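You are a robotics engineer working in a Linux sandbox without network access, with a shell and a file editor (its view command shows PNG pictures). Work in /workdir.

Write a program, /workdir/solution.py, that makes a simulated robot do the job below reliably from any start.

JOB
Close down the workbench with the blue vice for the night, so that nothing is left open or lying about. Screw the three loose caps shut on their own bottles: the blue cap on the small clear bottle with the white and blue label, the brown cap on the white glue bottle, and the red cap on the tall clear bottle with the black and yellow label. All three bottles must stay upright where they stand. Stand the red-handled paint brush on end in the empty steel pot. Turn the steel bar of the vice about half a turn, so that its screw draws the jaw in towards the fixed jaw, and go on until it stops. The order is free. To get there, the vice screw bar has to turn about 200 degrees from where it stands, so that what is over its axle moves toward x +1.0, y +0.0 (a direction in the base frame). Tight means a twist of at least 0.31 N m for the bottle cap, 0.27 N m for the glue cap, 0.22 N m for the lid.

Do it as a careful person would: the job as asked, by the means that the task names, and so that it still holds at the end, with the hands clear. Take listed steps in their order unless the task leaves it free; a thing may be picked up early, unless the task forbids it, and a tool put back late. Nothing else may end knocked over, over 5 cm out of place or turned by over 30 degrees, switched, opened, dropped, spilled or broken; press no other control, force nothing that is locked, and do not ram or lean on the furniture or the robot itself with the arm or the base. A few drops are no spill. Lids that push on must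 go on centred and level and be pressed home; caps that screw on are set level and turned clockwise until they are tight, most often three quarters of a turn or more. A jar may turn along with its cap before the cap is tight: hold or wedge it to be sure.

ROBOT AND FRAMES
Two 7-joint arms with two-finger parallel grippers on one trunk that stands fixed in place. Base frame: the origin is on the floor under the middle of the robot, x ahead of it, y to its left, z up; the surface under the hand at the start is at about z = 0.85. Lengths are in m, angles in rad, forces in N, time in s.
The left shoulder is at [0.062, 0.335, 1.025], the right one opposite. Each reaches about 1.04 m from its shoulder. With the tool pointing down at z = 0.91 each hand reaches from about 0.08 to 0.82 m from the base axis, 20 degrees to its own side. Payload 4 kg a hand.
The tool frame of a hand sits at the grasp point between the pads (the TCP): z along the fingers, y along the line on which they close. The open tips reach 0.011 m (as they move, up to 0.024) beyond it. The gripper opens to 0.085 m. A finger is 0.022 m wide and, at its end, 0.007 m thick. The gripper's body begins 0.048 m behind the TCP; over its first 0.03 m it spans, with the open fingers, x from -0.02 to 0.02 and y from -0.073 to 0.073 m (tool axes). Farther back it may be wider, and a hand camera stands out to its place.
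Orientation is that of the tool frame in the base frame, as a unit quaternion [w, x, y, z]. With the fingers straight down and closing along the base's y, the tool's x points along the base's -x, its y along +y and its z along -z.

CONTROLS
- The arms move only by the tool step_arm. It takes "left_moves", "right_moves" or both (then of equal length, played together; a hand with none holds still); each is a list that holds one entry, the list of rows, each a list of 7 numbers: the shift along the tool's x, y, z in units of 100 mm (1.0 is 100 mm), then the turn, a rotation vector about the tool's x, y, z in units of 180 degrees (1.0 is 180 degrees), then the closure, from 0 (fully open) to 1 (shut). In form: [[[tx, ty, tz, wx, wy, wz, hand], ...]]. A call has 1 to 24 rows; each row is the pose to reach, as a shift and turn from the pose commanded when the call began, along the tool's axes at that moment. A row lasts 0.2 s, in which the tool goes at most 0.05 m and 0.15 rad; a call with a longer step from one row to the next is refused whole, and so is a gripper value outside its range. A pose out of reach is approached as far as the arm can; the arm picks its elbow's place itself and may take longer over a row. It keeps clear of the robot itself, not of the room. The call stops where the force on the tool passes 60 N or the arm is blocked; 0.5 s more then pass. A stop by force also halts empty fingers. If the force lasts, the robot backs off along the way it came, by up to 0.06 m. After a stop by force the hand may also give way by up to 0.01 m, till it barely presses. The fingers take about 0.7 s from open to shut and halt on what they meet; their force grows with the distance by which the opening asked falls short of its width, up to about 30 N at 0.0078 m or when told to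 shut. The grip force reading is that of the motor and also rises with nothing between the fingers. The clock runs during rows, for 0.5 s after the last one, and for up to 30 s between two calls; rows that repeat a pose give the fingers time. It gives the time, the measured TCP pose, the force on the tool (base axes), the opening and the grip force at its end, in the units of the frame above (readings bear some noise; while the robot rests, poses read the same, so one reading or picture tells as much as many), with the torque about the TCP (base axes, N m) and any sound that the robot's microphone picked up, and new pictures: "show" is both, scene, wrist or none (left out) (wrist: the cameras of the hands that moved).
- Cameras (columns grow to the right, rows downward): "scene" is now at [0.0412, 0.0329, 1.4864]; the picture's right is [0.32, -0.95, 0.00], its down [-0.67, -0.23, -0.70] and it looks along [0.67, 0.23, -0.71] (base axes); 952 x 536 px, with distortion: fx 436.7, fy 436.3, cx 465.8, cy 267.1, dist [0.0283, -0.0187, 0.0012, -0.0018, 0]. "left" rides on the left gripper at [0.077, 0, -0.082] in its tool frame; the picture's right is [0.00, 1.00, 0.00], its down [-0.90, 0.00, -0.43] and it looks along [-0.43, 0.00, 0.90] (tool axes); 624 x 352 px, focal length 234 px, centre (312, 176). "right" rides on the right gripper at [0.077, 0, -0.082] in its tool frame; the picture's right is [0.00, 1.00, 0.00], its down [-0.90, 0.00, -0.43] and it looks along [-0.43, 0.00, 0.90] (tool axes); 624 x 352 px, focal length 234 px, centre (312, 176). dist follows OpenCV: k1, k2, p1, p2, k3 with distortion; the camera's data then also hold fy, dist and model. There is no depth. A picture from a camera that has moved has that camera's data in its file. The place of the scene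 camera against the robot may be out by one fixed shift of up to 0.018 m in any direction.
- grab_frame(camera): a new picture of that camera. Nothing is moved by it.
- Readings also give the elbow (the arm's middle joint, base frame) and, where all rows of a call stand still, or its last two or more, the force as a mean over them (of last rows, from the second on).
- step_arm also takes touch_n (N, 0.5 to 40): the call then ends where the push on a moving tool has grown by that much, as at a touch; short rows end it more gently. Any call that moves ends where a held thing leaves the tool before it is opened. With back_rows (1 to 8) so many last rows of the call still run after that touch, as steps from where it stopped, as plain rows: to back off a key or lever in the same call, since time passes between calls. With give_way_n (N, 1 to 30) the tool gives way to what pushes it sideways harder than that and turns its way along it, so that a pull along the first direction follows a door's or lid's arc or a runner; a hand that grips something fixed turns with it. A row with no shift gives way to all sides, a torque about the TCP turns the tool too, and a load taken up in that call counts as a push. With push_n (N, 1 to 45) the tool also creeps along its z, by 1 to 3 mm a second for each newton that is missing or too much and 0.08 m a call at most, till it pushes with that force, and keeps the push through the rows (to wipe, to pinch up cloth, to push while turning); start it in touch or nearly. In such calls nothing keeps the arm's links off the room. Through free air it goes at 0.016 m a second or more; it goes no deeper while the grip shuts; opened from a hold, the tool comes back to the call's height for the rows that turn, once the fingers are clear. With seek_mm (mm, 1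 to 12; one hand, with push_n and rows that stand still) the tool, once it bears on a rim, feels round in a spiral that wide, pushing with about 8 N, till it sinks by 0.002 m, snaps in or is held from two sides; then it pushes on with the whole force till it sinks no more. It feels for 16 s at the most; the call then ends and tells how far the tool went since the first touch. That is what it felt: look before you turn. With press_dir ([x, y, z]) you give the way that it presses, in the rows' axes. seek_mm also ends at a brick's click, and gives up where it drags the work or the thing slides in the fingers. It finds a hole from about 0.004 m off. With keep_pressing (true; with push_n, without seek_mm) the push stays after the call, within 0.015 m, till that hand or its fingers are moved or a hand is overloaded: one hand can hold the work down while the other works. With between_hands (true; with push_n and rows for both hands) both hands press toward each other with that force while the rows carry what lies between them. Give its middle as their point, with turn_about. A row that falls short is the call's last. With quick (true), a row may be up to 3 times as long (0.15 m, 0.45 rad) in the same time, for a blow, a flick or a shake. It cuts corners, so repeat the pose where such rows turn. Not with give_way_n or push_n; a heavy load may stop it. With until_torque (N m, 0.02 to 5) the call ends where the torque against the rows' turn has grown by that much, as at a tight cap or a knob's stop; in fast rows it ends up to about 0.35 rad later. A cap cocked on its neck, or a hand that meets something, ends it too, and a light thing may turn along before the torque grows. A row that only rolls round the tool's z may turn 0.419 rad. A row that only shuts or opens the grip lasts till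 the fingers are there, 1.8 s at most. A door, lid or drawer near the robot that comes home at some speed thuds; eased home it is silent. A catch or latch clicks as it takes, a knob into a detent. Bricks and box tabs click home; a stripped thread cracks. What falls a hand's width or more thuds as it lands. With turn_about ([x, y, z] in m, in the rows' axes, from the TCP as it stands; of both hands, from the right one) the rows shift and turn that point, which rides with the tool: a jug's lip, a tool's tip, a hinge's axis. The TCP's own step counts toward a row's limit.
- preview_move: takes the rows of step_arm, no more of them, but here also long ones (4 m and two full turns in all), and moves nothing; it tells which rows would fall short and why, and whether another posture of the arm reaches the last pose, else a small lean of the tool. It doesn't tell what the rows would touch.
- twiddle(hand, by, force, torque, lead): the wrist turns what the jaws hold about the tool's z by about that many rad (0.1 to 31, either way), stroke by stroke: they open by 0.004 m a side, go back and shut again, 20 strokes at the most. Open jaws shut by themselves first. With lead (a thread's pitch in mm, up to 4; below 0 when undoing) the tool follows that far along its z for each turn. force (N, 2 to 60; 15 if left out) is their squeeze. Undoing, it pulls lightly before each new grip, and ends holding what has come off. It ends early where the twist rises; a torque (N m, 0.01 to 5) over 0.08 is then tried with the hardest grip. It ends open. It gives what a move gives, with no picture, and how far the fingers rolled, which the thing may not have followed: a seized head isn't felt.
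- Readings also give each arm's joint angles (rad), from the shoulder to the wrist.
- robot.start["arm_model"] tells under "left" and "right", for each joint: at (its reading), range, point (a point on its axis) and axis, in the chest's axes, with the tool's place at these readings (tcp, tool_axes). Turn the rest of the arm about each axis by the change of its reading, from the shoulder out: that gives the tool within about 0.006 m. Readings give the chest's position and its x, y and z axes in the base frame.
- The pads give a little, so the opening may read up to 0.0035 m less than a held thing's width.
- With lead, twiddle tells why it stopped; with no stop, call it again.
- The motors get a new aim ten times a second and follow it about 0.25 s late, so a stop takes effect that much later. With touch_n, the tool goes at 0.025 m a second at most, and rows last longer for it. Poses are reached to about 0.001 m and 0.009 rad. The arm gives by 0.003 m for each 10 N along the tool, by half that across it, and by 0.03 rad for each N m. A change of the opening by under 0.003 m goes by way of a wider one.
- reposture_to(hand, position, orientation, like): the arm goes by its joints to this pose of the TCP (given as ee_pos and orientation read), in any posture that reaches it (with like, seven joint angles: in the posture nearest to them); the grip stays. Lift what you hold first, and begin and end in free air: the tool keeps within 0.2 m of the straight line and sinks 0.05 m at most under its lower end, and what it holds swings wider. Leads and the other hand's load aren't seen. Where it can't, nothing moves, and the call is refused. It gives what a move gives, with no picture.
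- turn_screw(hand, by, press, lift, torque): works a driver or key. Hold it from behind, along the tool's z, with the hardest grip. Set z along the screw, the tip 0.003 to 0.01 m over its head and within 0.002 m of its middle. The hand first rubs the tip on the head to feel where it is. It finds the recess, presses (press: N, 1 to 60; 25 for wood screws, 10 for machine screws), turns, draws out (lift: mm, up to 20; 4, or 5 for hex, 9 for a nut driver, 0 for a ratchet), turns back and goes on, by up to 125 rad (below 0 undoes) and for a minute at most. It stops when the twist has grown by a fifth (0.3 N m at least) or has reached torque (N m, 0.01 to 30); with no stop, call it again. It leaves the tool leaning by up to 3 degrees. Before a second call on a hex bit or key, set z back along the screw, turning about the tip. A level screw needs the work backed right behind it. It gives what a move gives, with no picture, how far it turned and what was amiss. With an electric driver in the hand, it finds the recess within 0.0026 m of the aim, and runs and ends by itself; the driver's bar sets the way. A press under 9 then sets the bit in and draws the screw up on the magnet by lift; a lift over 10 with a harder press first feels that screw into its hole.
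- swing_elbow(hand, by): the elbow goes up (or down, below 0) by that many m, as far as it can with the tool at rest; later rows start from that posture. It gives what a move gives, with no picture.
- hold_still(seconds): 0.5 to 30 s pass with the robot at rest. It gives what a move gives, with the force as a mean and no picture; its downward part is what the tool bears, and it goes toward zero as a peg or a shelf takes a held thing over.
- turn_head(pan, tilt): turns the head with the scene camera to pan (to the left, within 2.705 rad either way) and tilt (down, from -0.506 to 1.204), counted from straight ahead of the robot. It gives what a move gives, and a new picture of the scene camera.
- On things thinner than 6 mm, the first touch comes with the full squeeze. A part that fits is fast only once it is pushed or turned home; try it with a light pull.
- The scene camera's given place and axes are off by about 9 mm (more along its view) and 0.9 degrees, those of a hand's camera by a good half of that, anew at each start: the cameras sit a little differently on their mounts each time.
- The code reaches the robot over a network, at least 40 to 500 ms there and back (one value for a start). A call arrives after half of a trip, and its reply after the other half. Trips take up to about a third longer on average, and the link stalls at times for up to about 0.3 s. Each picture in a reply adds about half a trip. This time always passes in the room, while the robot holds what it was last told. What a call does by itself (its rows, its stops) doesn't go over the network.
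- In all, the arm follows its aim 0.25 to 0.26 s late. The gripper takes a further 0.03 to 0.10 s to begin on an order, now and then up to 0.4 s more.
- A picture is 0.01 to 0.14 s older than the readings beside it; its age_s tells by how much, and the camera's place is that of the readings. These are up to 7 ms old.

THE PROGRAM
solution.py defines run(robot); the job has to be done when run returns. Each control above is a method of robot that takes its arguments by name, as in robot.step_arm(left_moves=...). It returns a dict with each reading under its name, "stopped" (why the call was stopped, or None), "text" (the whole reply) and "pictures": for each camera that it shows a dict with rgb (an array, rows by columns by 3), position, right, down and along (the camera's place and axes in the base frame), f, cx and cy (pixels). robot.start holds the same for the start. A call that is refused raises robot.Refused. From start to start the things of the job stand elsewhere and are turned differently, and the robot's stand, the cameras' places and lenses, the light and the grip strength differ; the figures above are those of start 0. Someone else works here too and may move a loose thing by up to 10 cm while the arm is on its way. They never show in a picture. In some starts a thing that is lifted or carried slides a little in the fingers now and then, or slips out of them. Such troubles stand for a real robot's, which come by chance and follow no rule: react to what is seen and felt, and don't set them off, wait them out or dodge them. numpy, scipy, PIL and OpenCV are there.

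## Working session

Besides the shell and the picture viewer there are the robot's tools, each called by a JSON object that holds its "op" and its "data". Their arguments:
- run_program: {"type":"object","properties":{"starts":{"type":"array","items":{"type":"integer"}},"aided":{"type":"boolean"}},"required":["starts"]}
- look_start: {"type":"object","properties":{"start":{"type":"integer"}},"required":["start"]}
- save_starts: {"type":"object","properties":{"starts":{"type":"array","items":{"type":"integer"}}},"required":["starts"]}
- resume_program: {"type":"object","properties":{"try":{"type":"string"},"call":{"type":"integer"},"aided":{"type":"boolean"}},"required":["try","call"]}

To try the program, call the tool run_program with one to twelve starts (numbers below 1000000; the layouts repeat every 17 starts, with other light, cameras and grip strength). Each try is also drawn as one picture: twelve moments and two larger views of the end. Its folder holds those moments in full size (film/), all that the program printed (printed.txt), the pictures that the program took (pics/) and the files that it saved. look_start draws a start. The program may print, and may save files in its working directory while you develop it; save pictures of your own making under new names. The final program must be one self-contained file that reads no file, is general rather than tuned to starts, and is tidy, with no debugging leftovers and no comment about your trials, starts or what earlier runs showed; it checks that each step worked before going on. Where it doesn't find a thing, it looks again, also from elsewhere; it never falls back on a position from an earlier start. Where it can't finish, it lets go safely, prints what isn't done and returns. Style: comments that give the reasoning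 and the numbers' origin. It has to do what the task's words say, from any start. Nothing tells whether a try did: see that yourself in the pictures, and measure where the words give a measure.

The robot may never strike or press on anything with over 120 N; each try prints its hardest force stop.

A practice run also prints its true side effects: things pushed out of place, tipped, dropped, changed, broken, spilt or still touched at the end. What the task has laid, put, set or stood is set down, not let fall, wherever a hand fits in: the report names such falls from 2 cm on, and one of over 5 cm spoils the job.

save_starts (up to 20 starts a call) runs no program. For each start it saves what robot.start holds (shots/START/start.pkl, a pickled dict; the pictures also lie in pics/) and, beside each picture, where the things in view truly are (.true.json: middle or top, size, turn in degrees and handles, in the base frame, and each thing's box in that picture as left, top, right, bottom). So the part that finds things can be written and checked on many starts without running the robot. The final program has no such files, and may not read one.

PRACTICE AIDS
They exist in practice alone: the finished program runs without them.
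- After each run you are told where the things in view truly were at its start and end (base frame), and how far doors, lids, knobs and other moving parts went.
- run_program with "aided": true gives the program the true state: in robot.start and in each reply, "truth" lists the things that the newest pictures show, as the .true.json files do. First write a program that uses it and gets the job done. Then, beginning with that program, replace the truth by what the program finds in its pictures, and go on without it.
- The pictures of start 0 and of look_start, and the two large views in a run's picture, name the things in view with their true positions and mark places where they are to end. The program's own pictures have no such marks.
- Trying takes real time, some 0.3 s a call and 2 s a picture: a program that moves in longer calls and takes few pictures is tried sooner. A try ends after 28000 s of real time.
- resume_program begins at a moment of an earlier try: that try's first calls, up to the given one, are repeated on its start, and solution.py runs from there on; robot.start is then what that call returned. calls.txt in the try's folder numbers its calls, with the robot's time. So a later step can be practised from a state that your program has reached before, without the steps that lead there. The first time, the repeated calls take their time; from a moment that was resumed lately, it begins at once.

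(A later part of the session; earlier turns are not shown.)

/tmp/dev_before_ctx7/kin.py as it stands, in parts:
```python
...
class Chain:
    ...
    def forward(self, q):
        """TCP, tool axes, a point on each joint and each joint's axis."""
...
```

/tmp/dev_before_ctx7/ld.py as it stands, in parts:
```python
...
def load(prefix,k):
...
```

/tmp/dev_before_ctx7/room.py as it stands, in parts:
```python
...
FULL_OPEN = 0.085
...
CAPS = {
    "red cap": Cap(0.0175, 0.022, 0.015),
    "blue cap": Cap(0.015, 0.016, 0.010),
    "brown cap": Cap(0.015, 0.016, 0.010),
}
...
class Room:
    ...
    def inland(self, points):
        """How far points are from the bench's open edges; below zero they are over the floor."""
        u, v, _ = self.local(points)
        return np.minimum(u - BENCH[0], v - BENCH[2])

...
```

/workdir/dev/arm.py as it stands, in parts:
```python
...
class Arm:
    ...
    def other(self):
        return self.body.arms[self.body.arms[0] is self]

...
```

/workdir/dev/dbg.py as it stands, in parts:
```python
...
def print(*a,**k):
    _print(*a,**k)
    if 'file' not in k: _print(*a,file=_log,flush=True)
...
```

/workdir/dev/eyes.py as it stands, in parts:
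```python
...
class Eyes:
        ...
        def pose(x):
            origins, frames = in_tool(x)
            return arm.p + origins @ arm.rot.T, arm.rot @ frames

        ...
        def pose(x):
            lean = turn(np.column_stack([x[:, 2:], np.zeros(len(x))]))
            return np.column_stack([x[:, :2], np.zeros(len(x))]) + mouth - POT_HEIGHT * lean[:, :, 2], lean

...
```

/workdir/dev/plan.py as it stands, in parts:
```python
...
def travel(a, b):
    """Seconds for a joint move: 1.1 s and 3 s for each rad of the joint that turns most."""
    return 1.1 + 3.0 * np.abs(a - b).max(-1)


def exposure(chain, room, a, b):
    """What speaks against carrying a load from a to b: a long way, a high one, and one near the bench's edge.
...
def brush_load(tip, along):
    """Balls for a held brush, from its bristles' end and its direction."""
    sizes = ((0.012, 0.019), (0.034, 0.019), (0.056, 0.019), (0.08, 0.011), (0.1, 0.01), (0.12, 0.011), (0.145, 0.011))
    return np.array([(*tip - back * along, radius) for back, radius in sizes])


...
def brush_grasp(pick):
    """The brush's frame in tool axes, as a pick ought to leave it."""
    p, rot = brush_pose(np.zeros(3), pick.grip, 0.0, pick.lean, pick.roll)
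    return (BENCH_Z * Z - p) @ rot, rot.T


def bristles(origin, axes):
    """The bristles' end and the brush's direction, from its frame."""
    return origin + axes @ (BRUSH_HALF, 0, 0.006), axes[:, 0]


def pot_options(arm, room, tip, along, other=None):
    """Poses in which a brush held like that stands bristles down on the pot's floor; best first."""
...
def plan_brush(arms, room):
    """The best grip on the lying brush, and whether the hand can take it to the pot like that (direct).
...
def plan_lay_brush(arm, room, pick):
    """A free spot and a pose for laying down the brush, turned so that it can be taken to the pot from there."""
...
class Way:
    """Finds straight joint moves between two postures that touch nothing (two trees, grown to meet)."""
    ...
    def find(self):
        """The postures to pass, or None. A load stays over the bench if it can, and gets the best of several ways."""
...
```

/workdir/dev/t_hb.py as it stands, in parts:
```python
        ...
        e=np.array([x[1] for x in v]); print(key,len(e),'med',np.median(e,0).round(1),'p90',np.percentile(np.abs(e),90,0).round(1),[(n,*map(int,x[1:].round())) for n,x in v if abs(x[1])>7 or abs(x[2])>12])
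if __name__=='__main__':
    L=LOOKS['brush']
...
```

{"op": "run_program", "data": {"starts": [206,207,208,209,210,211], "aided": false}}

```text
start 206: the program ran to its end; ended at 482 s after 267 calls; force stops 0; side effects: none; picture: runs/032_start206/film.png
truly, at the start (base frame, m): alcohol bottle middle [0.503, 0.249, 0.924], turned 59.0 degrees; round glue bottle middle [0.269, 0.291, 0.914], turned 0.0 degrees; sugar soap bottle middle [0.737, 0.246, 0.971], turned -110.0 degrees; paint brush middle [0.571, 0.011, 0.856], turned -153.0 degrees; brush pot middle [0.838, 0.204, 0.89], turned 82.0 degrees; foam model stand middle [1.564, -1.463, 0.943], turned -90.0 degrees; vice screw bar middle [0.38, -0.149, 0.896], turned to 200.0 degrees (shut 0.0, open 200.0); vice jaw middle [0.38, -0.074, 0.92], slid to 0.0033 (shut 0.0, open 0.08); glue cap middle [0.413, 0.12, 0.858], turned -90.0 degrees; wood stain tin middle [0.45, 0.425, 0.909], turned -10.0 degrees; bottle cap middle [0.503, 0.12, 0.858], turned -90.0 degrees
truly, at the end (base frame, m): alcohol bottle middle [0.503, 0.249, 0.924], turned 59.0 degrees; round glue bottle middle [0.269, 0.291, 0.914], turned 0.0 degrees; sugar soap bottle middle [0.738, 0.246, 0.971], turned -110.0 degrees; paint brush middle [0.838, 0.204, 0.931], turned 65.0 degrees; brush pot middle [0.838, 0.204, 0.89], turned 82.0 degrees; foam model stand middle [1.564, -1.463, 0.943], turned -90.0 degrees; vice screw bar middle [0.38, -0.145, 0.896], turned to -0.0 degrees (shut 0.0, open 200.0); bottle cap middle [0.503, 0.249, 0.994], turned 53.0 degrees; glue cap middle [0.269, 0.291, 0.974], turned 23.0 degrees
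truly, parts that move: vice screw bar turns from 0 (shut) to 200 (open) degrees: 200 at the start, -0 to 200 on the way, -0 at the end; vice jaw slides from 0 (shut) to 80 (open) mm: 3.3 at the start, -0 to 3.3 on the way, -0 at the end; left side bench drawer slides from 0 (shut) to 385 (open) mm: 0 at the start, 0 to 0 on the way, 0 at the end
Done closing the glue bottle: tight at 0.45 N m after 263 degrees.
Done closing the small bottle: tight at 0.54 N m after 263 degrees.
Done closing the tall bottle: tight at 0.41 N m after 264 degrees.
Done standing the brush in the pot: it stands on end.
Done closing the vice: at its stop after 201 degrees.
All five jobs are done.

start 207: the program ran to its end; ended at 1041 s after 598 calls; force stops 0; side effects: none; picture: runs/032_start207/film.png
truly, at the start (base frame, m): alcohol bottle middle [0.643, 0.362, 0.924], turned -124.0 degrees; round glue bottle middle [0.368, 0.234, 0.914], turned 0.0 degrees; sugar soap bottle middle [0.95, 0.198, 0.971], turned -72.0 degrees; paint brush middle [0.539, 0.022, 0.856], turned -144.0 degrees; brush pot middle [0.818, 0.044, 0.89], turned -119.0 degrees; foam model stand middle [1.564, -1.463, 0.943], turned -90.0 degrees; vice screw bar middle [0.38, -0.149, 0.896], turned to 200.0 degrees (shut 0.0, open 200.0); vice jaw middle [0.38, -0.074, 0.92], slid to 0.0033 (shut 0.0, open 0.08); wood stain tin middle [0.45, 0.425, 0.909], turned -10.0 degrees; glue cap middle [0.6, 0.12, 0.858], turned -90.0 degrees; bottle cap middle [0.69, 0.12, 0.858], turned -90.0 degrees
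truly, at the end (base frame, m): alcohol bottle middle [0.642, 0.363, 0.924], turned -124.0 degrees; round glue bottle middle [0.368, 0.234, 0.914], turned 1.0 degrees; sugar soap bottle middle [0.953, 0.197, 0.971], turned -71.0 degrees; paint brush middle [0.804, 0.055, 0.924], turned -39.0 degrees; brush pot middle [0.818, 0.044, 0.89], turned -119.0 degrees; foam model stand middle [1.564, -1.463, 0.943], turned -90.0 degrees; vice screw bar middle [0.38, -0.145, 0.896], turned to -0.0 degrees (shut 0.0, open 200.0); glue cap middle [0.368, 0.234, 0.974], turned -1.0 degrees
truly, parts that move: vice screw bar turns from 0 (shut) to 200 (open) degrees: 200 at the start, -0 to 200 on the way, -0 at the end; vice jaw slides from 0 (shut) to 80 (open) mm: 3.3 at the start, -0 to 3.3 on the way, -0 at the end; left side bench drawer slides from 0 (shut) to 385 (open) mm: 0 at the start, 0 to 0 on the way, 0 at the end
Done closing the glue bottle: tight at 0.47 N m after 267 degrees.
Done closing the small bottle: tight at 0.52 N m after 263 degrees.
While closing the tall bottle: the left arm was stopped on its way: stopped (left hand): the held thing left the tool; the commanded pose is now the measured one.
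While closing the tall bottle: the red cap is not quite as it was seen before.
While closing the tall bottle: the left arm was stopped on its way: stopped (left hand): the held thing left the tool; the commanded pose is now the measured one.
While closing the tall bottle: the red cap is not quite as it was seen before.
While closing the tall bottle: the red cap did not go over the neck.
While closing the tall bottle: the red cap did not go over the neck.
Done closing the tall bottle: tight at 0.53 N m after 272 degrees.
While standing the brush in the pot: the left arm was stopped on its way: stopped (left hand): the held thing left the tool; the commanded pose is now the measured one.
While standing the brush in the pot: the brush has slipped out of the fingers.
Done standing the brush in the pot: it stands on end.
Done closing the vice: at its stop after 201 degrees.
All five jobs are done.

start 208: the program ran to its end; ended at 513 s after 333 calls; force stops 0; side effects: none; picture: runs/032_start208/film.png
truly, at the start (base frame, m): alcohol bottle middle [0.649, 0.464, 0.924], turned -175.0 degrees; round glue bottle middle [0.326, 0.169, 0.914], turned 150.0 degrees; sugar soap bottle middle [0.802, 0.342, 0.971], turned -70.0 degrees; paint brush middle [0.861, 0.14, 0.856], turned -172.0 degrees; brush pot middle [0.706, 0.213, 0.89], turned 92.0 degrees; foam model stand middle [1.564, -1.463, 0.943], turned -90.0 degrees; vice screw bar middle [0.38, -0.149, 0.896], turned to 200.0 degrees (shut 0.0, open 200.0); vice jaw middle [0.38, -0.074, 0.92], slid to 0.0033 (shut 0.0, open 0.08); wood stain tin middle [0.45, 0.425, 0.909], turned -10.0 degrees; glue cap middle [0.565, 0.12, 0.858], turned -90.0 degrees; bottle cap middle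 [0.655, 0.12, 0.858], turned -90.0 degrees
truly, at the end (base frame, m): alcohol bottle middle [0.647, 0.465, 0.924], turned -175.0 degrees; round glue bottle middle [0.325, 0.169, 0.914], turned 150.0 degrees; sugar soap bottle middle [0.801, 0.341, 0.971], turned -71.0 degrees; paint brush middle [1.046, 0.271, 0.856], turned 142.0 degrees; brush pot middle [0.706, 0.213, 0.89], turned 92.0 degrees; foam model stand middle [1.564, -1.463, 0.943], turned -90.0 degrees; vice screw bar middle [0.38, -0.145, 0.896], turned to -0.0 degrees (shut 0.0, open 200.0); glue cap middle [0.325, 0.169, 0.974], turned 11.0 degrees
truly, parts that move: vice screw bar turns from 0 (shut) to 200 (open) degrees: 200 at the start, -0 to 200 on the way, -0 at the end; vice jaw slides from 0 (shut) to 80 (open) mm: 3.3 at the start, -0 to 3.3 on the way, -0 at the end; left side bench drawer slides from 0 (shut) to 385 (open) mm: 0 at the start, 0 to 0 on the way, 0 at the end
Done closing the glue bottle: tight at 0.49 N m after 267 degrees.
Done closing the small bottle: tight at 0.48 N m after 263 degrees.
Done closing the tall bottle: tight at 0.79 N m after 272 degrees.
While standing the brush in the pot: the brush has slipped out of the fingers.
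While standing the brush in the pot: the left arm was stopped on its way: stopped (left hand): the held thing left the tool; the commanded pose is now the measured one.
While standing the brush in the pot: the brush cannot be reached.
Done closing the vice: at its stop after 201 degrees.
While standing the brush in the pot: the brush cannot be reached.
Not done: standing the brush in the pot.

start 209: the program ran to its end; ended at 660 s after 319 calls; force stops 0; side effects: none; picture: runs/032_start209/film.png
truly, at the start (base frame, m): alcohol bottle middle [0.702, 0.417, 0.924], turned 120.0 degrees; round glue bottle middle [0.555, 0.351, 0.914], turned 122.0 degrees; sugar soap bottle middle [0.853, 0.314, 0.971], turned -146.0 degrees; paint brush middle [0.566, 0.116, 0.856], turned 7.0 degrees; brush pot middle [0.723, 0.014, 0.89], turned -14.0 degrees; vice screw bar middle [0.43, -0.099, 0.896], turned to 200.0 degrees (shut 0.0, open 200.0); vice jaw middle [0.43, -0.024, 0.92], slid to 0.0033 (shut 0.0, open 0.08)
truly, at the end (base frame, m): alcohol bottle middle [0.702, 0.417, 0.924], turned 120.0 degrees; round glue bottle middle [0.556, 0.349, 0.914], turned 120.0 degrees; sugar soap bottle middle [0.855, 0.315, 0.971], turned -146.0 degrees; paint brush middle [0.724, 0.013, 0.931], turned 88.0 degrees; brush pot middle [0.723, 0.014, 0.89], turned -14.0 degrees; vice screw bar middle [0.43, -0.095, 0.896], turned to -0.0 degrees (shut 0.0, open 200.0)
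truly, parts that move: vice screw bar turns from 0 (shut) to 200 (open) degrees: 200 at the start, -0 to 200 on the way, -0 at the end; vice jaw slides from 0 (shut) to 80 (open) mm: 3.3 at the start, -0 to 3.3 on the way, -0 at the end; left side bench drawer slides from 0 (shut) to 385 (open) mm: 0 at the start, 0 to 0 on the way, 0 at the end
Done closing the glue bottle: tight at 0.48 N m after 267 degrees.
Done closing the small bottle: tight at 0.51 N m after 263 degrees.
Done closing the tall bottle: tight at 0.41 N m after 266 degrees.
Done standing the brush in the pot: it stands on end.
Done closing the vice: at its stop after 201 degrees.
All five jobs are done.

start 210: the program ran to its end; ended at 549 s after 300 calls; force stops 0; side effects: none; picture: runs/032_start210/film.png
truly, at the start (base frame, m): alcohol bottle middle [0.573, 0.318, 0.924], turned -82.0 degrees; round glue bottle middle [0.417, 0.236, 0.914], turned 70.0 degrees; sugar soap bottle middle [0.714, 0.33, 0.971], turned -174.0 degrees; paint brush middle [0.554, 0.031, 0.856], turned -161.0 degrees; brush pot middle [0.891, 0.26, 0.89], turned 39.0 degrees; foam model stand middle [1.564, -1.413, 0.943], turned -90.0 degrees; vice screw bar middle [0.38, -0.099, 0.896], turned to 200.0 degrees (shut 0.0, open 200.0); vice jaw middle [0.38, -0.024, 0.92], slid to 0.0033 (shut 0.0, open 0.08); wood stain tin middle [0.45, 0.475, 0.909], turned -10.0 degrees; glue cap middle [0.422, 0.17, 0.858], turned -90.0 degrees; bottle cap middle [0.512, 0.17, 0.858], turned -90.0 degrees
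truly, at the end (base frame, m): alcohol bottle middle [0.573, 0.318, 0.924], turned -82.0 degrees; round glue bottle middle [0.417, 0.236, 0.914], turned 70.0 degrees; sugar soap bottle middle [0.715, 0.33, 0.971], turned -174.0 degrees; paint brush middle [0.904, 0.271, 0.924], turned -140.0 degrees; brush pot middle [0.891, 0.26, 0.89], turned 39.0 degrees; foam model stand middle [1.564, -1.413, 0.943], turned -90.0 degrees; vice screw bar middle [0.38, -0.095, 0.896], turned to -0.0 degrees (shut 0.0, open 200.0); glue cap middle [0.417, 0.236, 0.974], turned 120.0 degrees; bottle cap middle [0.573, 0.318, 0.994], turned 42.0 degrees
truly, parts that move: vice screw bar turns from 0 (shut) to 200 (open) degrees: 200 at the start, -0 to 200 on the way, -0 at the end; vice jaw slides from 0 (shut) to 80 (open) mm: 3.3 at the start, -0 to 3.3 on the way, -0 at the end; left side bench drawer slides from 0 (shut) to 385 (open) mm: 0 at the start, 0 to 0 on the way, 0 at the end
Done closing the glue bottle: tight at 0.48 N m after 264 degrees.
Done closing the small bottle: tight at 0.56 N m after 271 degrees.
Done closing the tall bottle: tight at 0.43 N m after 270 degrees.
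Done standing the brush in the pot: it stands on end.
Done closing the vice: at its stop after 199 degrees.
All five jobs are done.

start 211: the program ran to its end; ended at 559 s after 329 calls; force stops 0; side effects: none; picture: runs/032_start211/film.png
truly, at the start (base frame, m): alcohol bottle middle [0.513, 0.21, 0.924], turned -59.0 degrees; round glue bottle middle [0.329, 0.423, 0.914], turned -144.0 degrees; sugar soap bottle middle [0.631, 0.427, 0.971], turned 176.0 degrees; paint brush middle [0.564, -0.009, 0.856], turned -134.0 degrees; brush pot middle [0.69, 0.007, 0.89], turned -46.0 degrees; vice screw bar middle [0.38, -0.149, 0.896], turned to 200.0 degrees (shut 0.0, open 200.0); vice jaw middle [0.38, -0.074, 0.92], slid to 0.0033 (shut 0.0, open 0.08); wood stain tin middle [0.45, 0.425, 0.909], turned -10.0 degrees; bottle cap middle [0.501, 0.12, 0.858], turned -90.0 degrees; glue cap middle [0.411, 0.12, 0.858], turned -90.0 degrees; lid middle [0.591, 0.12, 0.861], turned -90.0 degrees
truly, at the end (base frame, m): alcohol bottle middle [0.512, 0.21, 0.924], turned -58.0 degrees; round glue bottle middle [0.33, 0.423, 0.914], turned -145.0 degrees; sugar soap bottle middle [0.631, 0.428, 0.971], turned 176.0 degrees; paint brush middle [0.692, 0.007, 0.931], turned 87.0 degrees; brush pot middle [0.69, 0.007, 0.89], turned -46.0 degrees; foam model stand middle [1.564, -1.463, 0.943], turned -90.0 degrees; vice screw bar middle [0.38, -0.145, 0.896], turned to -0.0 degrees (shut 0.0, open 200.0); lid middle [0.631, 0.428, 1.086], turned 19.0 degrees; bottle cap middle [0.512, 0.21, 0.994], turned 129.0 degrees; glue cap middle [0.33, 0.423, 0.974], turned 7.0 degrees
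truly, parts that move: vice screw bar turns from 0 (shut) to 200 (open) degrees: 200 at the start, -0 to 200 on the way, -0 at the end; vice jaw slides from 0 (shut) to 80 (open) mm: 3.3 at the start, -0 to 3.3 on the way, -0 at the end; left side bench drawer slides from 0 (shut) to 385 (open) mm: 0 at the start, 0 to 0 on the way, 0 at the end
Done closing the glue bottle: tight at 0.52 N m after 267 degrees.
Done closing the small bottle: tight at 0.50 N m after 263 degrees.
Done closing the tall bottle: tight at 0.40 N m after 263 degrees.
Done standing the brush in the pot: it stands on end.
Done closing the vice: at its stop after 201 degrees.
All five jobs are done.
```

```bash
cd /workdir; ls runs/032_start208/film; grep -n -v step_arm runs/032_start208/calls.txt | sed -n '/^2[5-9][0-9]:/,$p' | cut -d: -f2 | tr '\n' ';'; ls runs/032_start208/pics/*.png | tail -32 | xargs -n1 basename | tr '\n' ' '
```

```text
00_0s.png
01_27s.png
02_87s.png
03_114s.png
04_168s.png
05_205s.png
06_282s.png
07_333s.png
08_433s.png
09_450s.png
10_497s.png
11_513s.png
250 404.6 s reposture_to;251 409.1 s reposture_to;252 409.1 s grab_frame;253 409.2 s grab_frame;254 409.2 s grab_frame;256 415.4 s reposture_to;257 415.5 s grab_frame;260 419.5 s grab_frame;268 432.7 s reposture_to;269 432.8 s grab_frame;270 432.8 s grab_frame;271 432.9 s grab_frame;272 433.2 s grab_frame;273 433.3 s grab_frame;274 433.4 s grab_frame;275 433.7 s grab_frame;276 433.8 s grab_frame;277 433.8 s grab_frame;279 440.7 s reposture_to;280 440.8 s grab_frame;282 444.1 s grab_frame;288 450.3 s grab_frame;289 450.4 s grab_frame;290 450.4 s grab_frame;291 457.5 s reposture_to;292 459.0 s reposture_to;293 460.8 s reposture_to;294 462.0 s reposture_to;296 469.6 s reposture_to;297 469.6 s grab_frame;298 469.7 s grab_frame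;299 469.8 s grab_frame;300 470.1 s grab_frame;301 470.1 s grab_frame;302 470.2 s grab_frame;303 470.5 s grab_frame;304 470.6 s grab_frame;305 470.7 s grab_frame;306 472.1 s grab_frame;307 472.2 s grab_frame;308 472.3 s grab_frame;309 477.3 s reposture_to;310 477.3 s grab_frame;318 491.8 s grab_frame;325 508.2 s grab_frame;326 513.0 s reposture_to;327 513.0 s grab_frame;328 513.1 s grab_frame;329 513.2 s grab_frame;300_left.png 301_right.png 302_scene.png 303_left.png 304_right.png 305_scene.png 306_left.png 307_right.png 308_scene.png 311_left.png 313_left.png 319_left.png 320_right.png 321_scene.png 332_left.png 333_right.png 334_scene.png 335_left.png 336_right.png 337_scene.png 338_left.png 339_right.png 340_scene.png 341_left.png 342_right.png 343_scene.png 345_right.png 353_right.png 361_right.png 363_left.png 364_right.png 365_scene.png 
```

View /workdir/runs/032_start208/film.png

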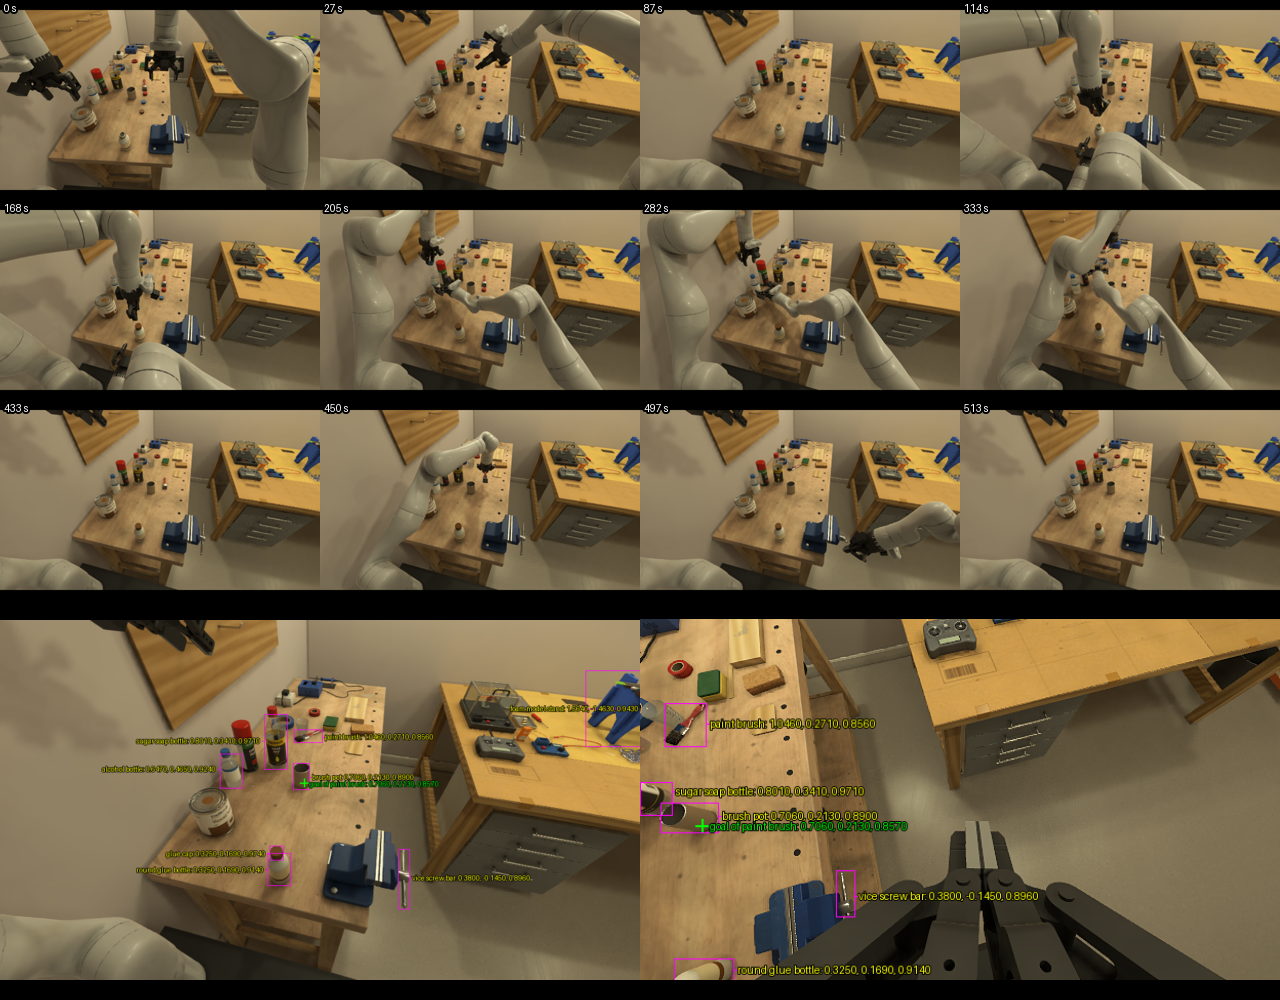

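```bash
cd /workdir/runs/032_start208/pics; python3 - <<'EOF'
import cv2,json,numpy as np
ims=[]
for n in ['311_left','313_left','319_left','321_scene','334_scene','333_right']:
    im=cv2.imread(n+'.png'); j=json.load(open(n+'.json')); print(n,{k:v for k,v in j.items() if k in('position','along')})
    if 'scene' in n: im=im[60:330,300:780]
    im=cv2.resize(im,(624,352)); cv2.putText(im,n,(4,16),0,.55,(0,255,0),2); ims.append(im)
cv2.imwrite('/workdir/dev/v.jpg',np.vstack([np.hstack(ims[i:i+2]) for i in (0,2,4)]))
EOF
cat /workdir/dev/t_hb.py | head -20; cat /workdir/dev/layouts.py | head -30
```

```text
311_left {'position': [0.8616, 0.1371, 1.0737], 'along': [0.0775, 0.0148, -0.9969]}
313_left {'position': [0.8879, 0.1401, 1.0111], 'along': [0.0761, 0.0159, -0.9969]}
319_left {'position': [0.8655, 0.1381, 1.074], 'along': [0.0765, 0.0195, -0.9969]}
321_scene {'position': [0.0426, 0.0237, 1.4846], 'along': [0.6706, 0.1616, -0.724]}
334_scene {'position': [0.0426, 0.0237, 1.4846], 'along': [0.6706, 0.1616, -0.724]}
333_right {'position': [0.3775, -0.4267, 1.5055], 'along': [0.2801, -0.0876, -0.9559]}
"""held_brush on records; nominal is perturbed to mimic slides"""
from ld import *
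import find,eyes,sys,re
def cases():
    for d in sorted(glob.glob('/workdir/runs/0*')):
        if d.split('/')[-1]<'017' or not glob.glob(d+'/v000.pkl'): continue
        for m in re.finditer(r'held_brush \[\] t=\S+ real=\d+ v(\d+)',open(d+'/log.txt').read()):
            yield d.split('/')[-1],int(m.group(1))
def data():
    out=[]
    for run,k in cases():
        try: ss=[load(run,j) for j in (k-2,k-1,k)]
        except Exception as e: continue
        s=ss[-1]; arm=s.arms[[a.holds for a in s.arms].index('brush')]
        t=next((x.truth['brush'] for x in ss if 'brush' in x.truth),None)
        if t is None or arm.source is None: continue
        views=[s.eyes.views(x.rec,'brush')[0] for x in ss]
        c=(np.array(t['centre'])-arm.p)@arm.rot; d=unit(c-(np.array(t['handles'][0])-arm.p)@arm.rot)
        yield run[9:]+':'+str(k),s,arm,views,c+BRUSH_HALF*d,d
def run(looks,perts,own):
import sys,json,pickle
sys.path.insert(0,'/workdir/dev')
from cam import *
np.set_printoptions(precision=3,suppress=True,linewidth=160)
NAMES={'alcohol bottle':'small bottle','round glue bottle':'glue bottle','sugar soap bottle':'tall bottle','brush pot':'pot','glue cap':'brown cap','bottle cap':'blue cap','lid':'red cap','wood stain tin':'tin','spray can':'spray can'}
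def fill(room,things):
    for t in things:
        n=t['name']
        if n=='lid' and t['size'][0]>.05: continue
        if n in NAMES: room.at[NAMES[n]]=np.array(t['centre'][:2])
        if n=='paint brush': room.at['brush']=np.array([*t['centre'][:2],np.radians(t['yaw'])])
        if n=='vice screw bar': room.at['vice']=np.array([*t['centre'][:2],np.arctan2(t['axis'][0],-t['axis'][1])])
def layout(s):
    d=pickle.load(open(f'/workdir/shots/{s}/start.pkl','rb')); room=Room()
    for c in ['scene','left','right']: fill(room,json.load(open(f'/workdir/shots/{s}/pics/000_{c}.true.json'))['things'])
    o,A=room.frame('vice')
    room.at.setdefault('tin',(o+A@[.07,.574,0])[:2]); room.at.setdefault('spray can',(o+A@[.37,.594,0])[:2])
    if 'brown cap' not in room.at:
        v=View('scene',d['pictures']['scene'],{'scene':np.zeros(6)})
        px={3:(406,294),5:(486,276),11:(497,247)}[s]; p=v.ground(v.slopes(np.array(px,float)),.86)
        room.at['brown cap']=np.array([p[0],o[1]+.269])
    room.at.setdefault('blue cap',room.at['brown cap']+.09*A[:2,0]); room.at.setdefault('red cap',room.at['brown cap']+.18*A[:2,0])
    return d,room
class FakeArm:
    def __init__(s,d,h): s.side=h; s.chain=Chain(d['arm_model'][h],np.array(d['chest position']),d['chest axes']); s.q=np.array(d[h+'_joint angles'])
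```

View /workdir/dev/v.jpg

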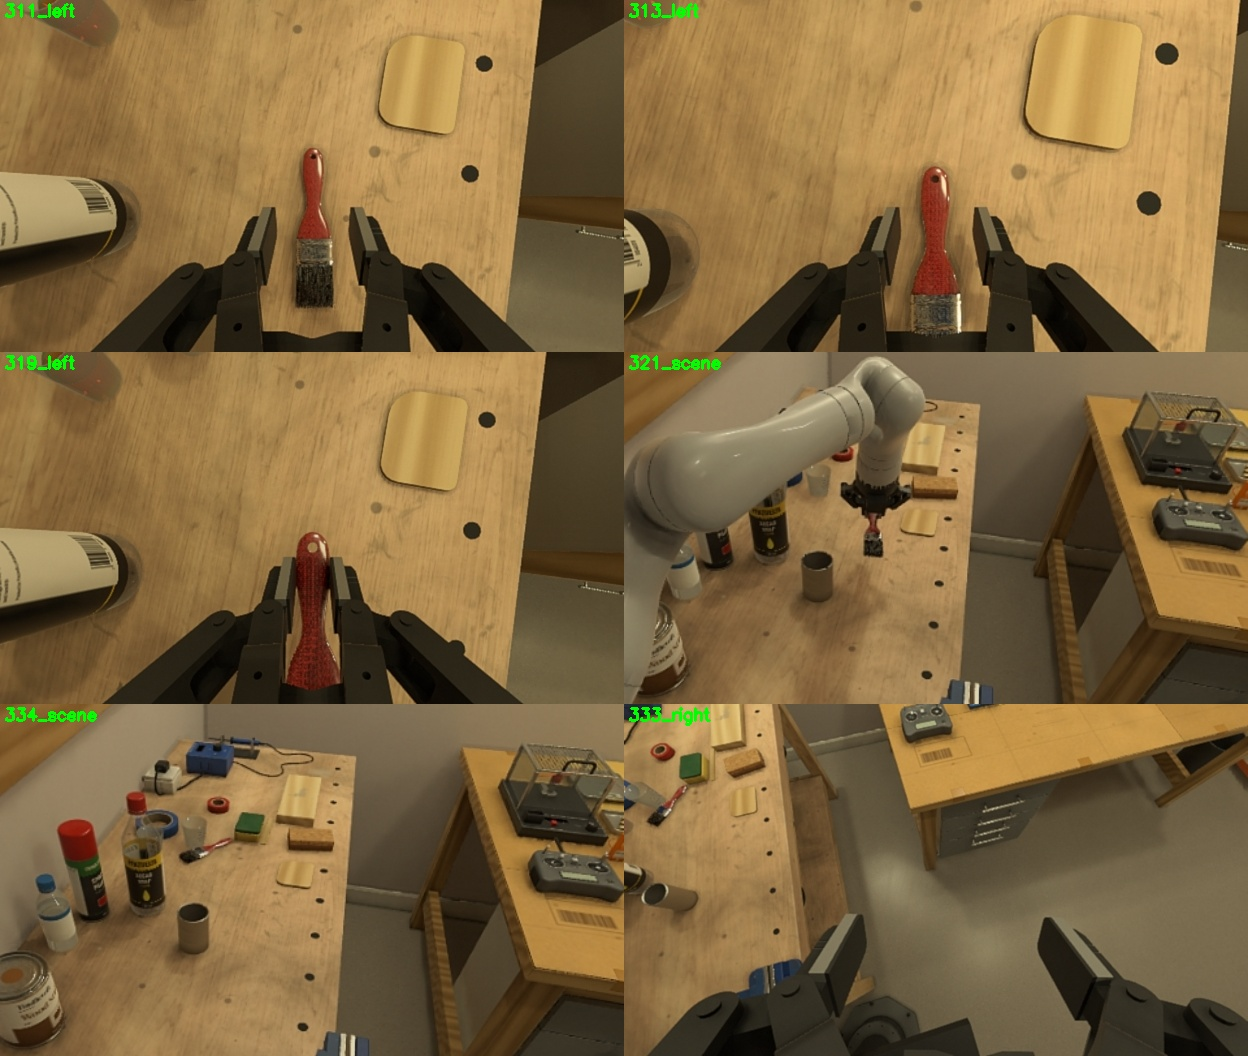

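```bash
cd /workdir/dev; cat t_d.py; cat > t_carry.py <<'EOF'
"""Offline: the brush's carry in each of the 17 layouts."""
from ld import *
import json,sys,time
np.set_printoptions(precision=2,suppress=True,linewidth=170)
def world(layout):
    d=next(d for d in sorted(glob.glob('/workdir/runs/0[12]*'),reverse=True) if d[-3:].isdigit() and int(d.split('start')[1])%17==layout and len(glob.glob(d+'/v*.pkl'))>30 and d.split('/')[-1][:3] in('018','020','021','022','023','028'))
    pre=d.split('/')[-1]
    s=next(s for s in (load(pre,k) for k in range(10,30)) if s.tag=='glance')
    return s
def home(s):
    for a in s.arms: a.q=a.home.copy(); a.p,a.rot=a.chain.forward(a.q)[:2]; a.width=FULL_OPEN; a.load=(); a.holds=None
def path(chain,qs):
    return np.vstack([chain.forward(a+np.linspace(0,1,12)[:,None]*(b-a))[0] for a,b in zip(qs,qs[1:])])
if __name__=='__main__':
  for L in map(int,sys.argv[1:]) if sys.argv[1:] else range(17):
    s=world(L); home(s); room=s.room
    for c in CAPS: room.at.pop(c)
    t=time.time(); plan=plan_brush(s.arms,room); arm,pick=plan.arm,plan.pick; b=room.at.pop('brush')
    tip,along=bristles(*brush_grasp(pick)); arm.q=pick.end; arm.width=.02; arm.load=brush_load(tip,along)
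    st=pot_options(arm,room,tip,along,arm.other.balls)
    if not len(st): print(L,'no stand'); continue
    way=Way(arm.chain,room,arm.q,st.end[0],arm.hand,arm.other.balls).find(); qs=np.vstack([arm.q,way]); P=path(arm.chain,qs)
    print(L,arm.side,'brush',b,'pot',room.at['pot'],'lean',round(np.degrees(pick.lean)),'legs',len(way),'T %.0f'%travel(qs[1:],qs[:-1]).sum(),'len %.2f'%np.linalg.norm(np.diff(P,axis=0),axis=1).sum(),'maxz %.2f'%(P[:,2].max()-.85),'maxx %.2f'%P[:,0].max(),'inland %.2f'%room.inland(P).min(),'expo %.2f'%exposure(arm.chain,room,qs[:-1],qs[1:]).sum(),'best-end expo %.2f'%exposure(arm.chain,room,arm.q,st.end).min(),'%.0fs'%(time.time()-t),flush=True)
EOF
OMP_NUM_THREADS=1 timeout 500 python3 t_carry.py
```

```text
"""random drop places: which can be rescued?"""
from ld import *
import time,sys
rng=np.random.default_rng(int(sys.argv[1])); dg=lambda a:int(round(np.degrees(a)))
res=[]
for run in ('017_start26','017_start20','017_start23','013_start19','013_start22'):
  s=load(run,13); s.room.lie=dict.fromkeys(CAPS,UPRIGHT); o,A=s.room.frame('vice')
  for k in range(int(sys.argv[2])):
    n=list(CAPS)[k%3]; cap=CAPS[n]
    while True:
        u,v=rng.uniform(-.11,.6),rng.uniform(.09,.70); p=o+A@(u,v,.012)
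        g=s.room.gap(np.array([[*p,0.]]),ignore=(n,'bench','clutter'))
        if g>cap.radius*.8: break
    kind=rng.choice(3,p=[.25,.5,.25]); lie=[UPRIGHT,about(Z,rng.uniform(0,6.28))@ON_SIDE,END_OVER_END][kind]
    room=s.room.changed(n,p[:2],lie); out=[]; t=time.time(); ok=True
    for _ in range(4):
        m=plan_move(s.arms,room,n) or (room.lie[n][2,2]<.5 and plan_move(s.arms,room,n,plain=True))
        if not m: out.append('NONE'); ok=False; break
        l=plan_lay(m.arm,room,n,m.pick)
        out.append(f'{m.arm.side[0]}{"P" if m.pick.plain else ""}{dg(m.pick.lean)}/g{m.pick.gap*1000:.0f}')
        room=room.changed(n,l.place,l.lie)
        if room.lie[n][2,2]>.5: break
    res.append((run,n,u,v,kind,ok,float(g),time.time()-t,out))
    if not ok or time.time()-t>15: print(run[-2:],n[:3],f'u {u:.2f} v {v:.2f} kind {kind} g {g:.3f}',*out,f'{time.time()-t:.0f}s',flush=True)
print(sum(r[5] for r in res),len(res),'plain',sum('P' in r[8][0] for r in res),'time',np.mean([r[7] for r in res]))
0 right brush [ 0.57 -0.08  3.66] pot [ 0.89 -0.06] lean 0 legs 1 T 7 len 0.40 maxz 0.25 maxx 0.88 inland 0.05 expo 1.25 best-end expo 0.90 2s
1 left brush [0.63 0.03 3.62] pot [0.96 0.28] lean 0 legs 2 T 7 len 0.39 maxz 0.25 maxx 0.95 inland 0.13 expo 0.54 best-end expo 0.48 2s
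2 right brush [0.57 0.01 3.61] pot [0.84 0.2 ] lean 0 legs 2 T 9 len 0.36 maxz 0.25 maxx 0.83 inland 0.11 expo 0.61 best-end expo 0.42 2s
3 left brush [0.54 0.02 3.75] pot [0.82 0.04] lean 12 legs 3 T 8 len 0.34 maxz 0.26 maxx 0.80 inland 0.11 expo 0.84 best-end expo 0.63 2s
4 no stand
5 right brush [0.56 0.12 0.1 ] pot [0.72 0.01] lean 0 legs 2 T 7 len 0.28 maxz 0.22 maxx 0.72 inland 0.02 expo 1.14 best-end expo 0.88 1s
6 left brush [0.56 0.03 3.47] pot [0.89 0.26] lean 12 legs 2 T 7 len 0.44 maxz 0.26 maxx 0.88 inland 0.08 expo 0.67 best-end expo 0.45 1s
7 right brush [ 0.57 -0.01  3.94] pot [0.69 0.01] lean -15 legs 2 T 8 len 0.27 maxz 0.25 maxx 0.69 inland 0.06 expo 1.08 best-end expo 0.95 2s
8 right brush [ 0.52 -0.11  4.35] pot [ 0.96 -0.14] lean 12 legs 2 T 7 len 0.50 maxz 0.27 maxx 0.94 inland 0.13 expo 0.87 best-end expo 0.67 2s
9 right brush [ 0.59 -0.06  4.89] pot [ 0.79 -0.09] lean 12 legs 2 T 7 len 0.36 maxz 0.25 maxx 0.78 inland 0.01 expo 1.49 best-end expo 0.99 2s
10 left brush [0.8  0.18 5.61] pot [0.87 0.36] lean 12 legs 2 T 7 len 0.28 maxz 0.26 maxx 0.86 inland 0.25 expo 0.46 best-end expo 0.34 1s
11 right brush [ 0.59  0.03 -0.23] pot [0.82 0.2 ] lean 0 legs 2 T 8 len 0.41 maxz 0.22 maxx 0.82 inland 0.11 expo 0.49 best-end expo 0.51 1s
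12 left brush [ 0.63 -0.01  4.54] pot [ 0.74 -0.01] lean 24 legs 2 T 8 len 0.23 maxz 0.27 maxx 0.74 inland 0.08 expo 0.90 best-end expo 0.59 2s
13 right brush [0.5  0.04 1.6 ] pot [0.62 0.02] lean -15 legs 3 T 13 len 0.66 maxz 0.32 maxx 0.71 inland 0.03 expo 2.11 best-end expo 1.04 1s
14 right brush [ 0.67 -0.    2.15] pot [0.9 0.1] lean -15 legs 3 T 12 len 0.54 maxz 0.24 maxx 1.00 inland 0.04 expo 2.08 best-end expo 0.66 2s
15 right brush [0.52 0.01 2.15] pot [0.92 0.2 ] lean 12 legs 3 T 8 len 0.48 maxz 0.25 maxx 0.90 inland 0.03 expo 0.80 best-end expo 0.66 2s
16 right brush [ 0.81 -0.07  1.75] pot [0.72 0.  ] lean 36 legs 4 T 10 len 0.41 maxz 0.26 maxx 0.80 inland -0.04 expo 1.32 best-end expo 0.81 1s
```

```bash
cd /workdir/dev; cat > t_c208.py <<'EOF'
from t_carry import *
s=world(4); home(s); room=s.room; print(room.at)
for c in CAPS: room.at.pop(c)
room.at['brush']=np.array([.861,.14,np.radians(-172)])
plan=plan_brush(s.arms,room); arm,pick=plan.arm,plan.pick; print(arm.side,plan.worth,plan.direct,pick.grip,pick.skew,np.degrees(pick.lean),pick.roll,pick.end); b=room.at.pop('brush')
tip,along=bristles(*brush_grasp(pick)); arm.q=pick.end; arm.width=.02; arm.load=brush_load(tip,along)
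lay=plan_lay_brush(arm,room,pick); print(lay.place,lay.pose.end)
for seed in range(4):
    way=Way(arm.chain,room,arm.q,lay.pose.end,arm.hand,arm.other.balls,seed).find(); qs=np.vstack([arm.q,way]); P=path(arm.chain,qs)
    print(seed,travel(qs[1:],qs[:-1]),exposure(arm.chain,room,qs[:-1],qs[1:]).sum()); print(P[::4].T)
EOF
OMP_NUM_THREADS=1 timeout 500 python3 t_c208.py; cd ..; for r in runs/0[12]*; do s=${r##*start}; if [ $((s%17)) = 4 ] && [ -f $r/log.txt ]; then echo $r; grep -E "brush \[|While|_brush" $r/log.txt | cut -c1-150; fi; done
```

```text
{'vice': array([ 0.38, -0.15,  0.  ]), 'spray can': array([0.75, 0.44]), 'tin': array([0.45, 0.42]), 'tall bottle': array([0.8 , 0.34]), 'small bottle': array([0.65, 0.46]), 'glue bottle': array([0.33, 0.17]), 'pot': array([0.71, 0.21]), 'brush': array([0.86, 0.14, 3.28]), 'red cap': array([0.75, 0.12]), 'blue cap': array([0.66, 0.12]), 'brown cap': array([0.56, 0.12])}
left -0.1982208362235367 False 0 0.0 -29.999999999999996 3.141592653589793 [ 0.31  1.1  -0.    0.39  0.24  1.18 -0.49]
[0.48 0.18 0.  ] [ 0.56  0.79  0.62  1.15  2.71 -1.85  0.02]
0 [6.77 3.59 2.03] 1.29380604219103
[[0.87 1.01 1.01 0.92 0.81 0.68 0.58 0.54 0.5 ]
 [0.14 0.22 0.14 0.14 0.08 0.06 0.08 0.12 0.15]
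 [0.97 1.11 1.11 0.97 0.94 0.93 0.94 0.94 0.96]]
1 [7.51 4.14] 2.9644582670622808
[[0.87 1.01 0.98 0.86 0.72 0.57]
 [0.14 0.17 0.05 0.02 0.03 0.1 ]
 [0.97 1.14 1.16 1.04 0.96 0.94]]
2 [2.93 5.12 4.34] 2.8537307719557
[[0.87 0.92 0.97 0.99 1.03 1.01 0.98 0.83 0.62]
 [0.14 0.16 0.17 0.15 0.17 0.15 0.17 0.1  0.13]
 [0.97 1.02 1.08 1.12 1.25 1.25 1.18 1.03 0.95]]
3 [5.98 5.2  1.85] 1.7161989051304574
[[0.87 1.   1.05 1.04 0.93 0.73 0.56 0.53 0.49]
 [0.14 0.32 0.33 0.36 0.2  0.1  0.09 0.12 0.15]
 [0.97 1.11 1.18 1.11 1.02 0.97 0.98 0.97 0.97]]
runs/019_start106
runs/021_start106
  fetch_brush [] t=439.2 real=17 v51 left [0.8702 0.1434 0.9686] w 0.021 None
  held_brush [] t=439.2 real=4 v54 left [0.8702 0.1434 0.9686] w 0.021 (array([-0.1164, -0.    , -0.0412]), array([-0.866, -0.   , -0.5  ]))
  lay_brush [] t=482.5 real=47 v54 left [0.387  0.2796 1.3937] w 0.0441 None
  fetch_brush [] t=502.0 real=17 v56 right [0.4243 0.1762 0.9791] w 0.0217 None
  held_brush [] t=502.0 real=3 v59 right [0.4243 0.1762 0.9791] w 0.0217 (array([0.129 , 0.    , 0.0203]), array([1., 0., 0.]))
  held_brush [] t=509.7 real=3 v65 right [0.7044 0.1926 1.0972] w 0.0217 (array([0.129 , 0.    , 0.0203]), array([1., 0., 0.]))
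runs/028_start123
  fetch_brush [] t=488.2 real=22 v53 left [0.8691 0.1399 0.9717] w 0.0203 None
  held_brush [] t=488.2 real=5 v56 left [0.8691 0.1399 0.9717] w 0.0203 2
  lay_brush [] t=540.0 real=60 v56 left [0.3872 0.279  1.3942] w 0.044 None
  fetch_brush [] t=561.9 real=20 v58 right [0.4272 0.1764 0.9791] w 0.0217 None
  held_brush [] t=561.9 real=5 v61 right [0.4272 0.1764 0.9791] w 0.0217 2
  held_brush [] t=571.6 real=4 v67 right [0.7048 0.1925 1.0979] w 0.0217 2
```

```bash
cd /workdir/runs/032_start207; awk '{t=$2; if ($4=="step_arm") { if (t-p>8) printf "%s:%s(%ds) ",$1,$4,t-p } else if ($4!=l) printf "%s:%s@%d ",$1,substr($4,1,4),t; l=$4; p=t}' calls.txt | cut -c1-3500 | tail -c 2300; echo; python3 - <<'EOF'
import glob,json
for f in sorted(glob.glob('pics/*left.json')):
    j=json.load(open(f)); p=j['position']
    if p[0]>.6 and int(f[5:8])>200: print(f[5:8],p,end='; ')
EOF
```

```text
1:turn@2 2:repo@10 4:grab@20 5:repo@23 6:grab@23 7:repo@27 8:grab@27 9:repo@30 11:grab@32 12:repo@35 13:grab@35 14:repo@39 15:grab@39 16:repo@43 17:grab@43 23:step_arm(11s) 24:repo@91 25:grab@91 27:grab@94 34:repo@103 35:grab@104 37:repo@113 39:grab@116 49:grab@127 93:grab@186 96:repo@190 99:grab@200 103:repo@212 104:grab@212 106:grab@215 113:repo@224 114:grab@224 116:repo@233 117:grab@233 124:grab@241 161:grab@294 164:repo@302 166:grab@310 170:repo@319 171:grab@319 173:grab@322 179:repo@332 181:repo@338 182:grab@338 192:repo@349 193:grab@349 194:repo@355 195:grab@355 199:repo@363 200:grab@363 202:grab@366 210:repo@378 221:repo@398 223:repo@404 224:grab@404 226:grab@407 230:repo@417 232:repo@422 233:grab@422 243:repo@435 244:grab@435 245:repo@443 246:grab@443 250:repo@451 251:grab@452 253:grab@455 261:repo@466 272:repo@494 274:repo@499 275:grab@500 277:grab@503 285:repo@513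 297:repo@537 300:repo@555 301:grab@556 304:grab@559 312:repo@572 313:grab@572 315:repo@581 317:grab@583 325:grab@593 337:repo@615 348:repo@645 349:grab@645 353:repo@655 354:grab@655 356:grab@658 360:repo@667 361:grab@667 363:repo@676 366:grab@679 373:grab@688 387:repo@714 395:repo@742 396:grab@743 400:repo@753 401:grab@754 403:grab@756 411:repo@771 412:grab@771 414:repo@780 417:grab@784 426:grab@795 479:grab@868 482:repo@872 485:grab@884 489:repo@891 490:grab@891 492:grab@895 500:grab@903 503:repo@907 505:repo@912 506:grab@912 516:repo@923 517:grab@923 519:grab@927 525:repo@939 526:grab@939 536:repo@949 537:grab@949 539:grab@953 546:grab@960 549:repo@967 551:grab@971 567:grab@987 570:repo@990 572:grab@999 575:repo@1004 576:grab@1004 584:grab@1019 591:grab@1036 592:repo@1041 

221 [0.7963, 0.272, 1.0409]; 228 [0.7911, 0.3043, 1.0529]; 230 [0.8128, 0.3261, 1.0095]; 354 [0.7834, 0.1311, 1.2896]; 359 [0.7835, 0.131, 1.2893]; 367 [0.7835, 0.131, 1.2893]; 368 [0.7835, 0.131, 1.2893]; 404 [0.7842, 0.1298, 1.2898]; 410 [0.7842, 0.1297, 1.2895]; 417 [0.7842, 0.1297, 1.2895]; 418 [0.7842, 0.1297, 1.2895]; 457 [0.7779, 0.1586, 1.2895]; 464 [0.778, 0.1588, 1.2892]; 472 [0.778, 0.1588, 1.2892]; 473 [0.778, 0.1588, 1.2892]; 526 [0.8663, 0.2133, 1.2878]; 537 [0.6708, 0.1148, 1.0407]; 539 [0.6626, 0.1085, 0.9747]; 547 [0.6702, 0.1151, 1.0418]; 584 [0.714, 0.0499, 1.059]; 586 [0.7143, 0.0495, 0.9918]; 593 [0.7174, 0.0509, 1.0587]; 598 [0.7349, 0.102, 1.173]; 601 [0.7349, 0.102, 1.173]; 614 [0.6782, 0.1414, 1.0917]; 
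```

```bash
cd /workdir/runs/032_start207; sed -n '326,340p;374,388p;426,436p' calls.txt | tr '\n' ';'; cd pics; ls *_right.png | tr '\n' ' ' | tail -c 420; python3 - <<'EOF'
import cv2,json,numpy as np
ims=[]
for n in ['359_left','368_left','410_left','418_left','464_left','473_left']:
    im=cv2.imread(n+'.png'); im=cv2.resize(im[60:300,160:464],(456,360),interpolation=cv2.INTER_CUBIC); cv2.putText(im,n,(4,16),0,.55,(0,255,0),2); ims.append(im)
cv2.imwrite('/workdir/dev/v.jpg',np.vstack([np.hstack(ims[i::2]) for i in (0,1)]))
EOF
```

```text
326 593.5 s grab_frame;327 600.1 s step_arm;328 601.2 s step_arm;329 602.0 s step_arm;330 602.9 s step_arm;331 605.5 s step_arm;332 607.1 s step_arm;333 607.9 s step_arm;334 609.9 s step_arm;335 610.9 s step_arm;336 614.1 s step_arm;337 615.2 s reposture_to;338 622.5 s reposture_to;339 627.5 s reposture_to;340 631.2 s step_arm;374 688.8 s grab_frame;375 695.3 s step_arm;376 696.3 s step_arm;377 697.9 s step_arm;378 698.8 s step_arm;379 700.4 s step_arm;380 701.2 s step_arm;381 704.2 s step_arm;382 705.7 s step_arm;383 706.6 s step_arm;384 709.3 s step_arm;385 710.3 s step_arm;386 713.0 s step_arm;387 714.2 s reposture_to;388 721.8 s reposture_to;426 795.8 s grab_frame;427 796.0 s grab_frame;428 802.9 s step_arm;429 803.9 s step_arm;430 804.7 s step_arm;431 805.6 s step_arm;432 806.4 s step_arm;433 809.2 s step_arm;434 811.3 s step_arm;435 812.4 s step_arm;436 814.6 s step_arm;265_right.png 268_right.png 271_right.png 278_right.png 282_right.png 284_right.png 358_right.png 393_right.png 409_right.png 442_right.png 463_right.png 527_right.png 533_right.png 548_right.png 554_right.png 557_right.png 560_right.png 564_right.png 566_right.png 574_right.png 577_right.png 580_right.png 594_right.png 599_right.png 602_right.png 615_right.png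 620_right.png 623_right.png 631_right.png 638_right.png 
```

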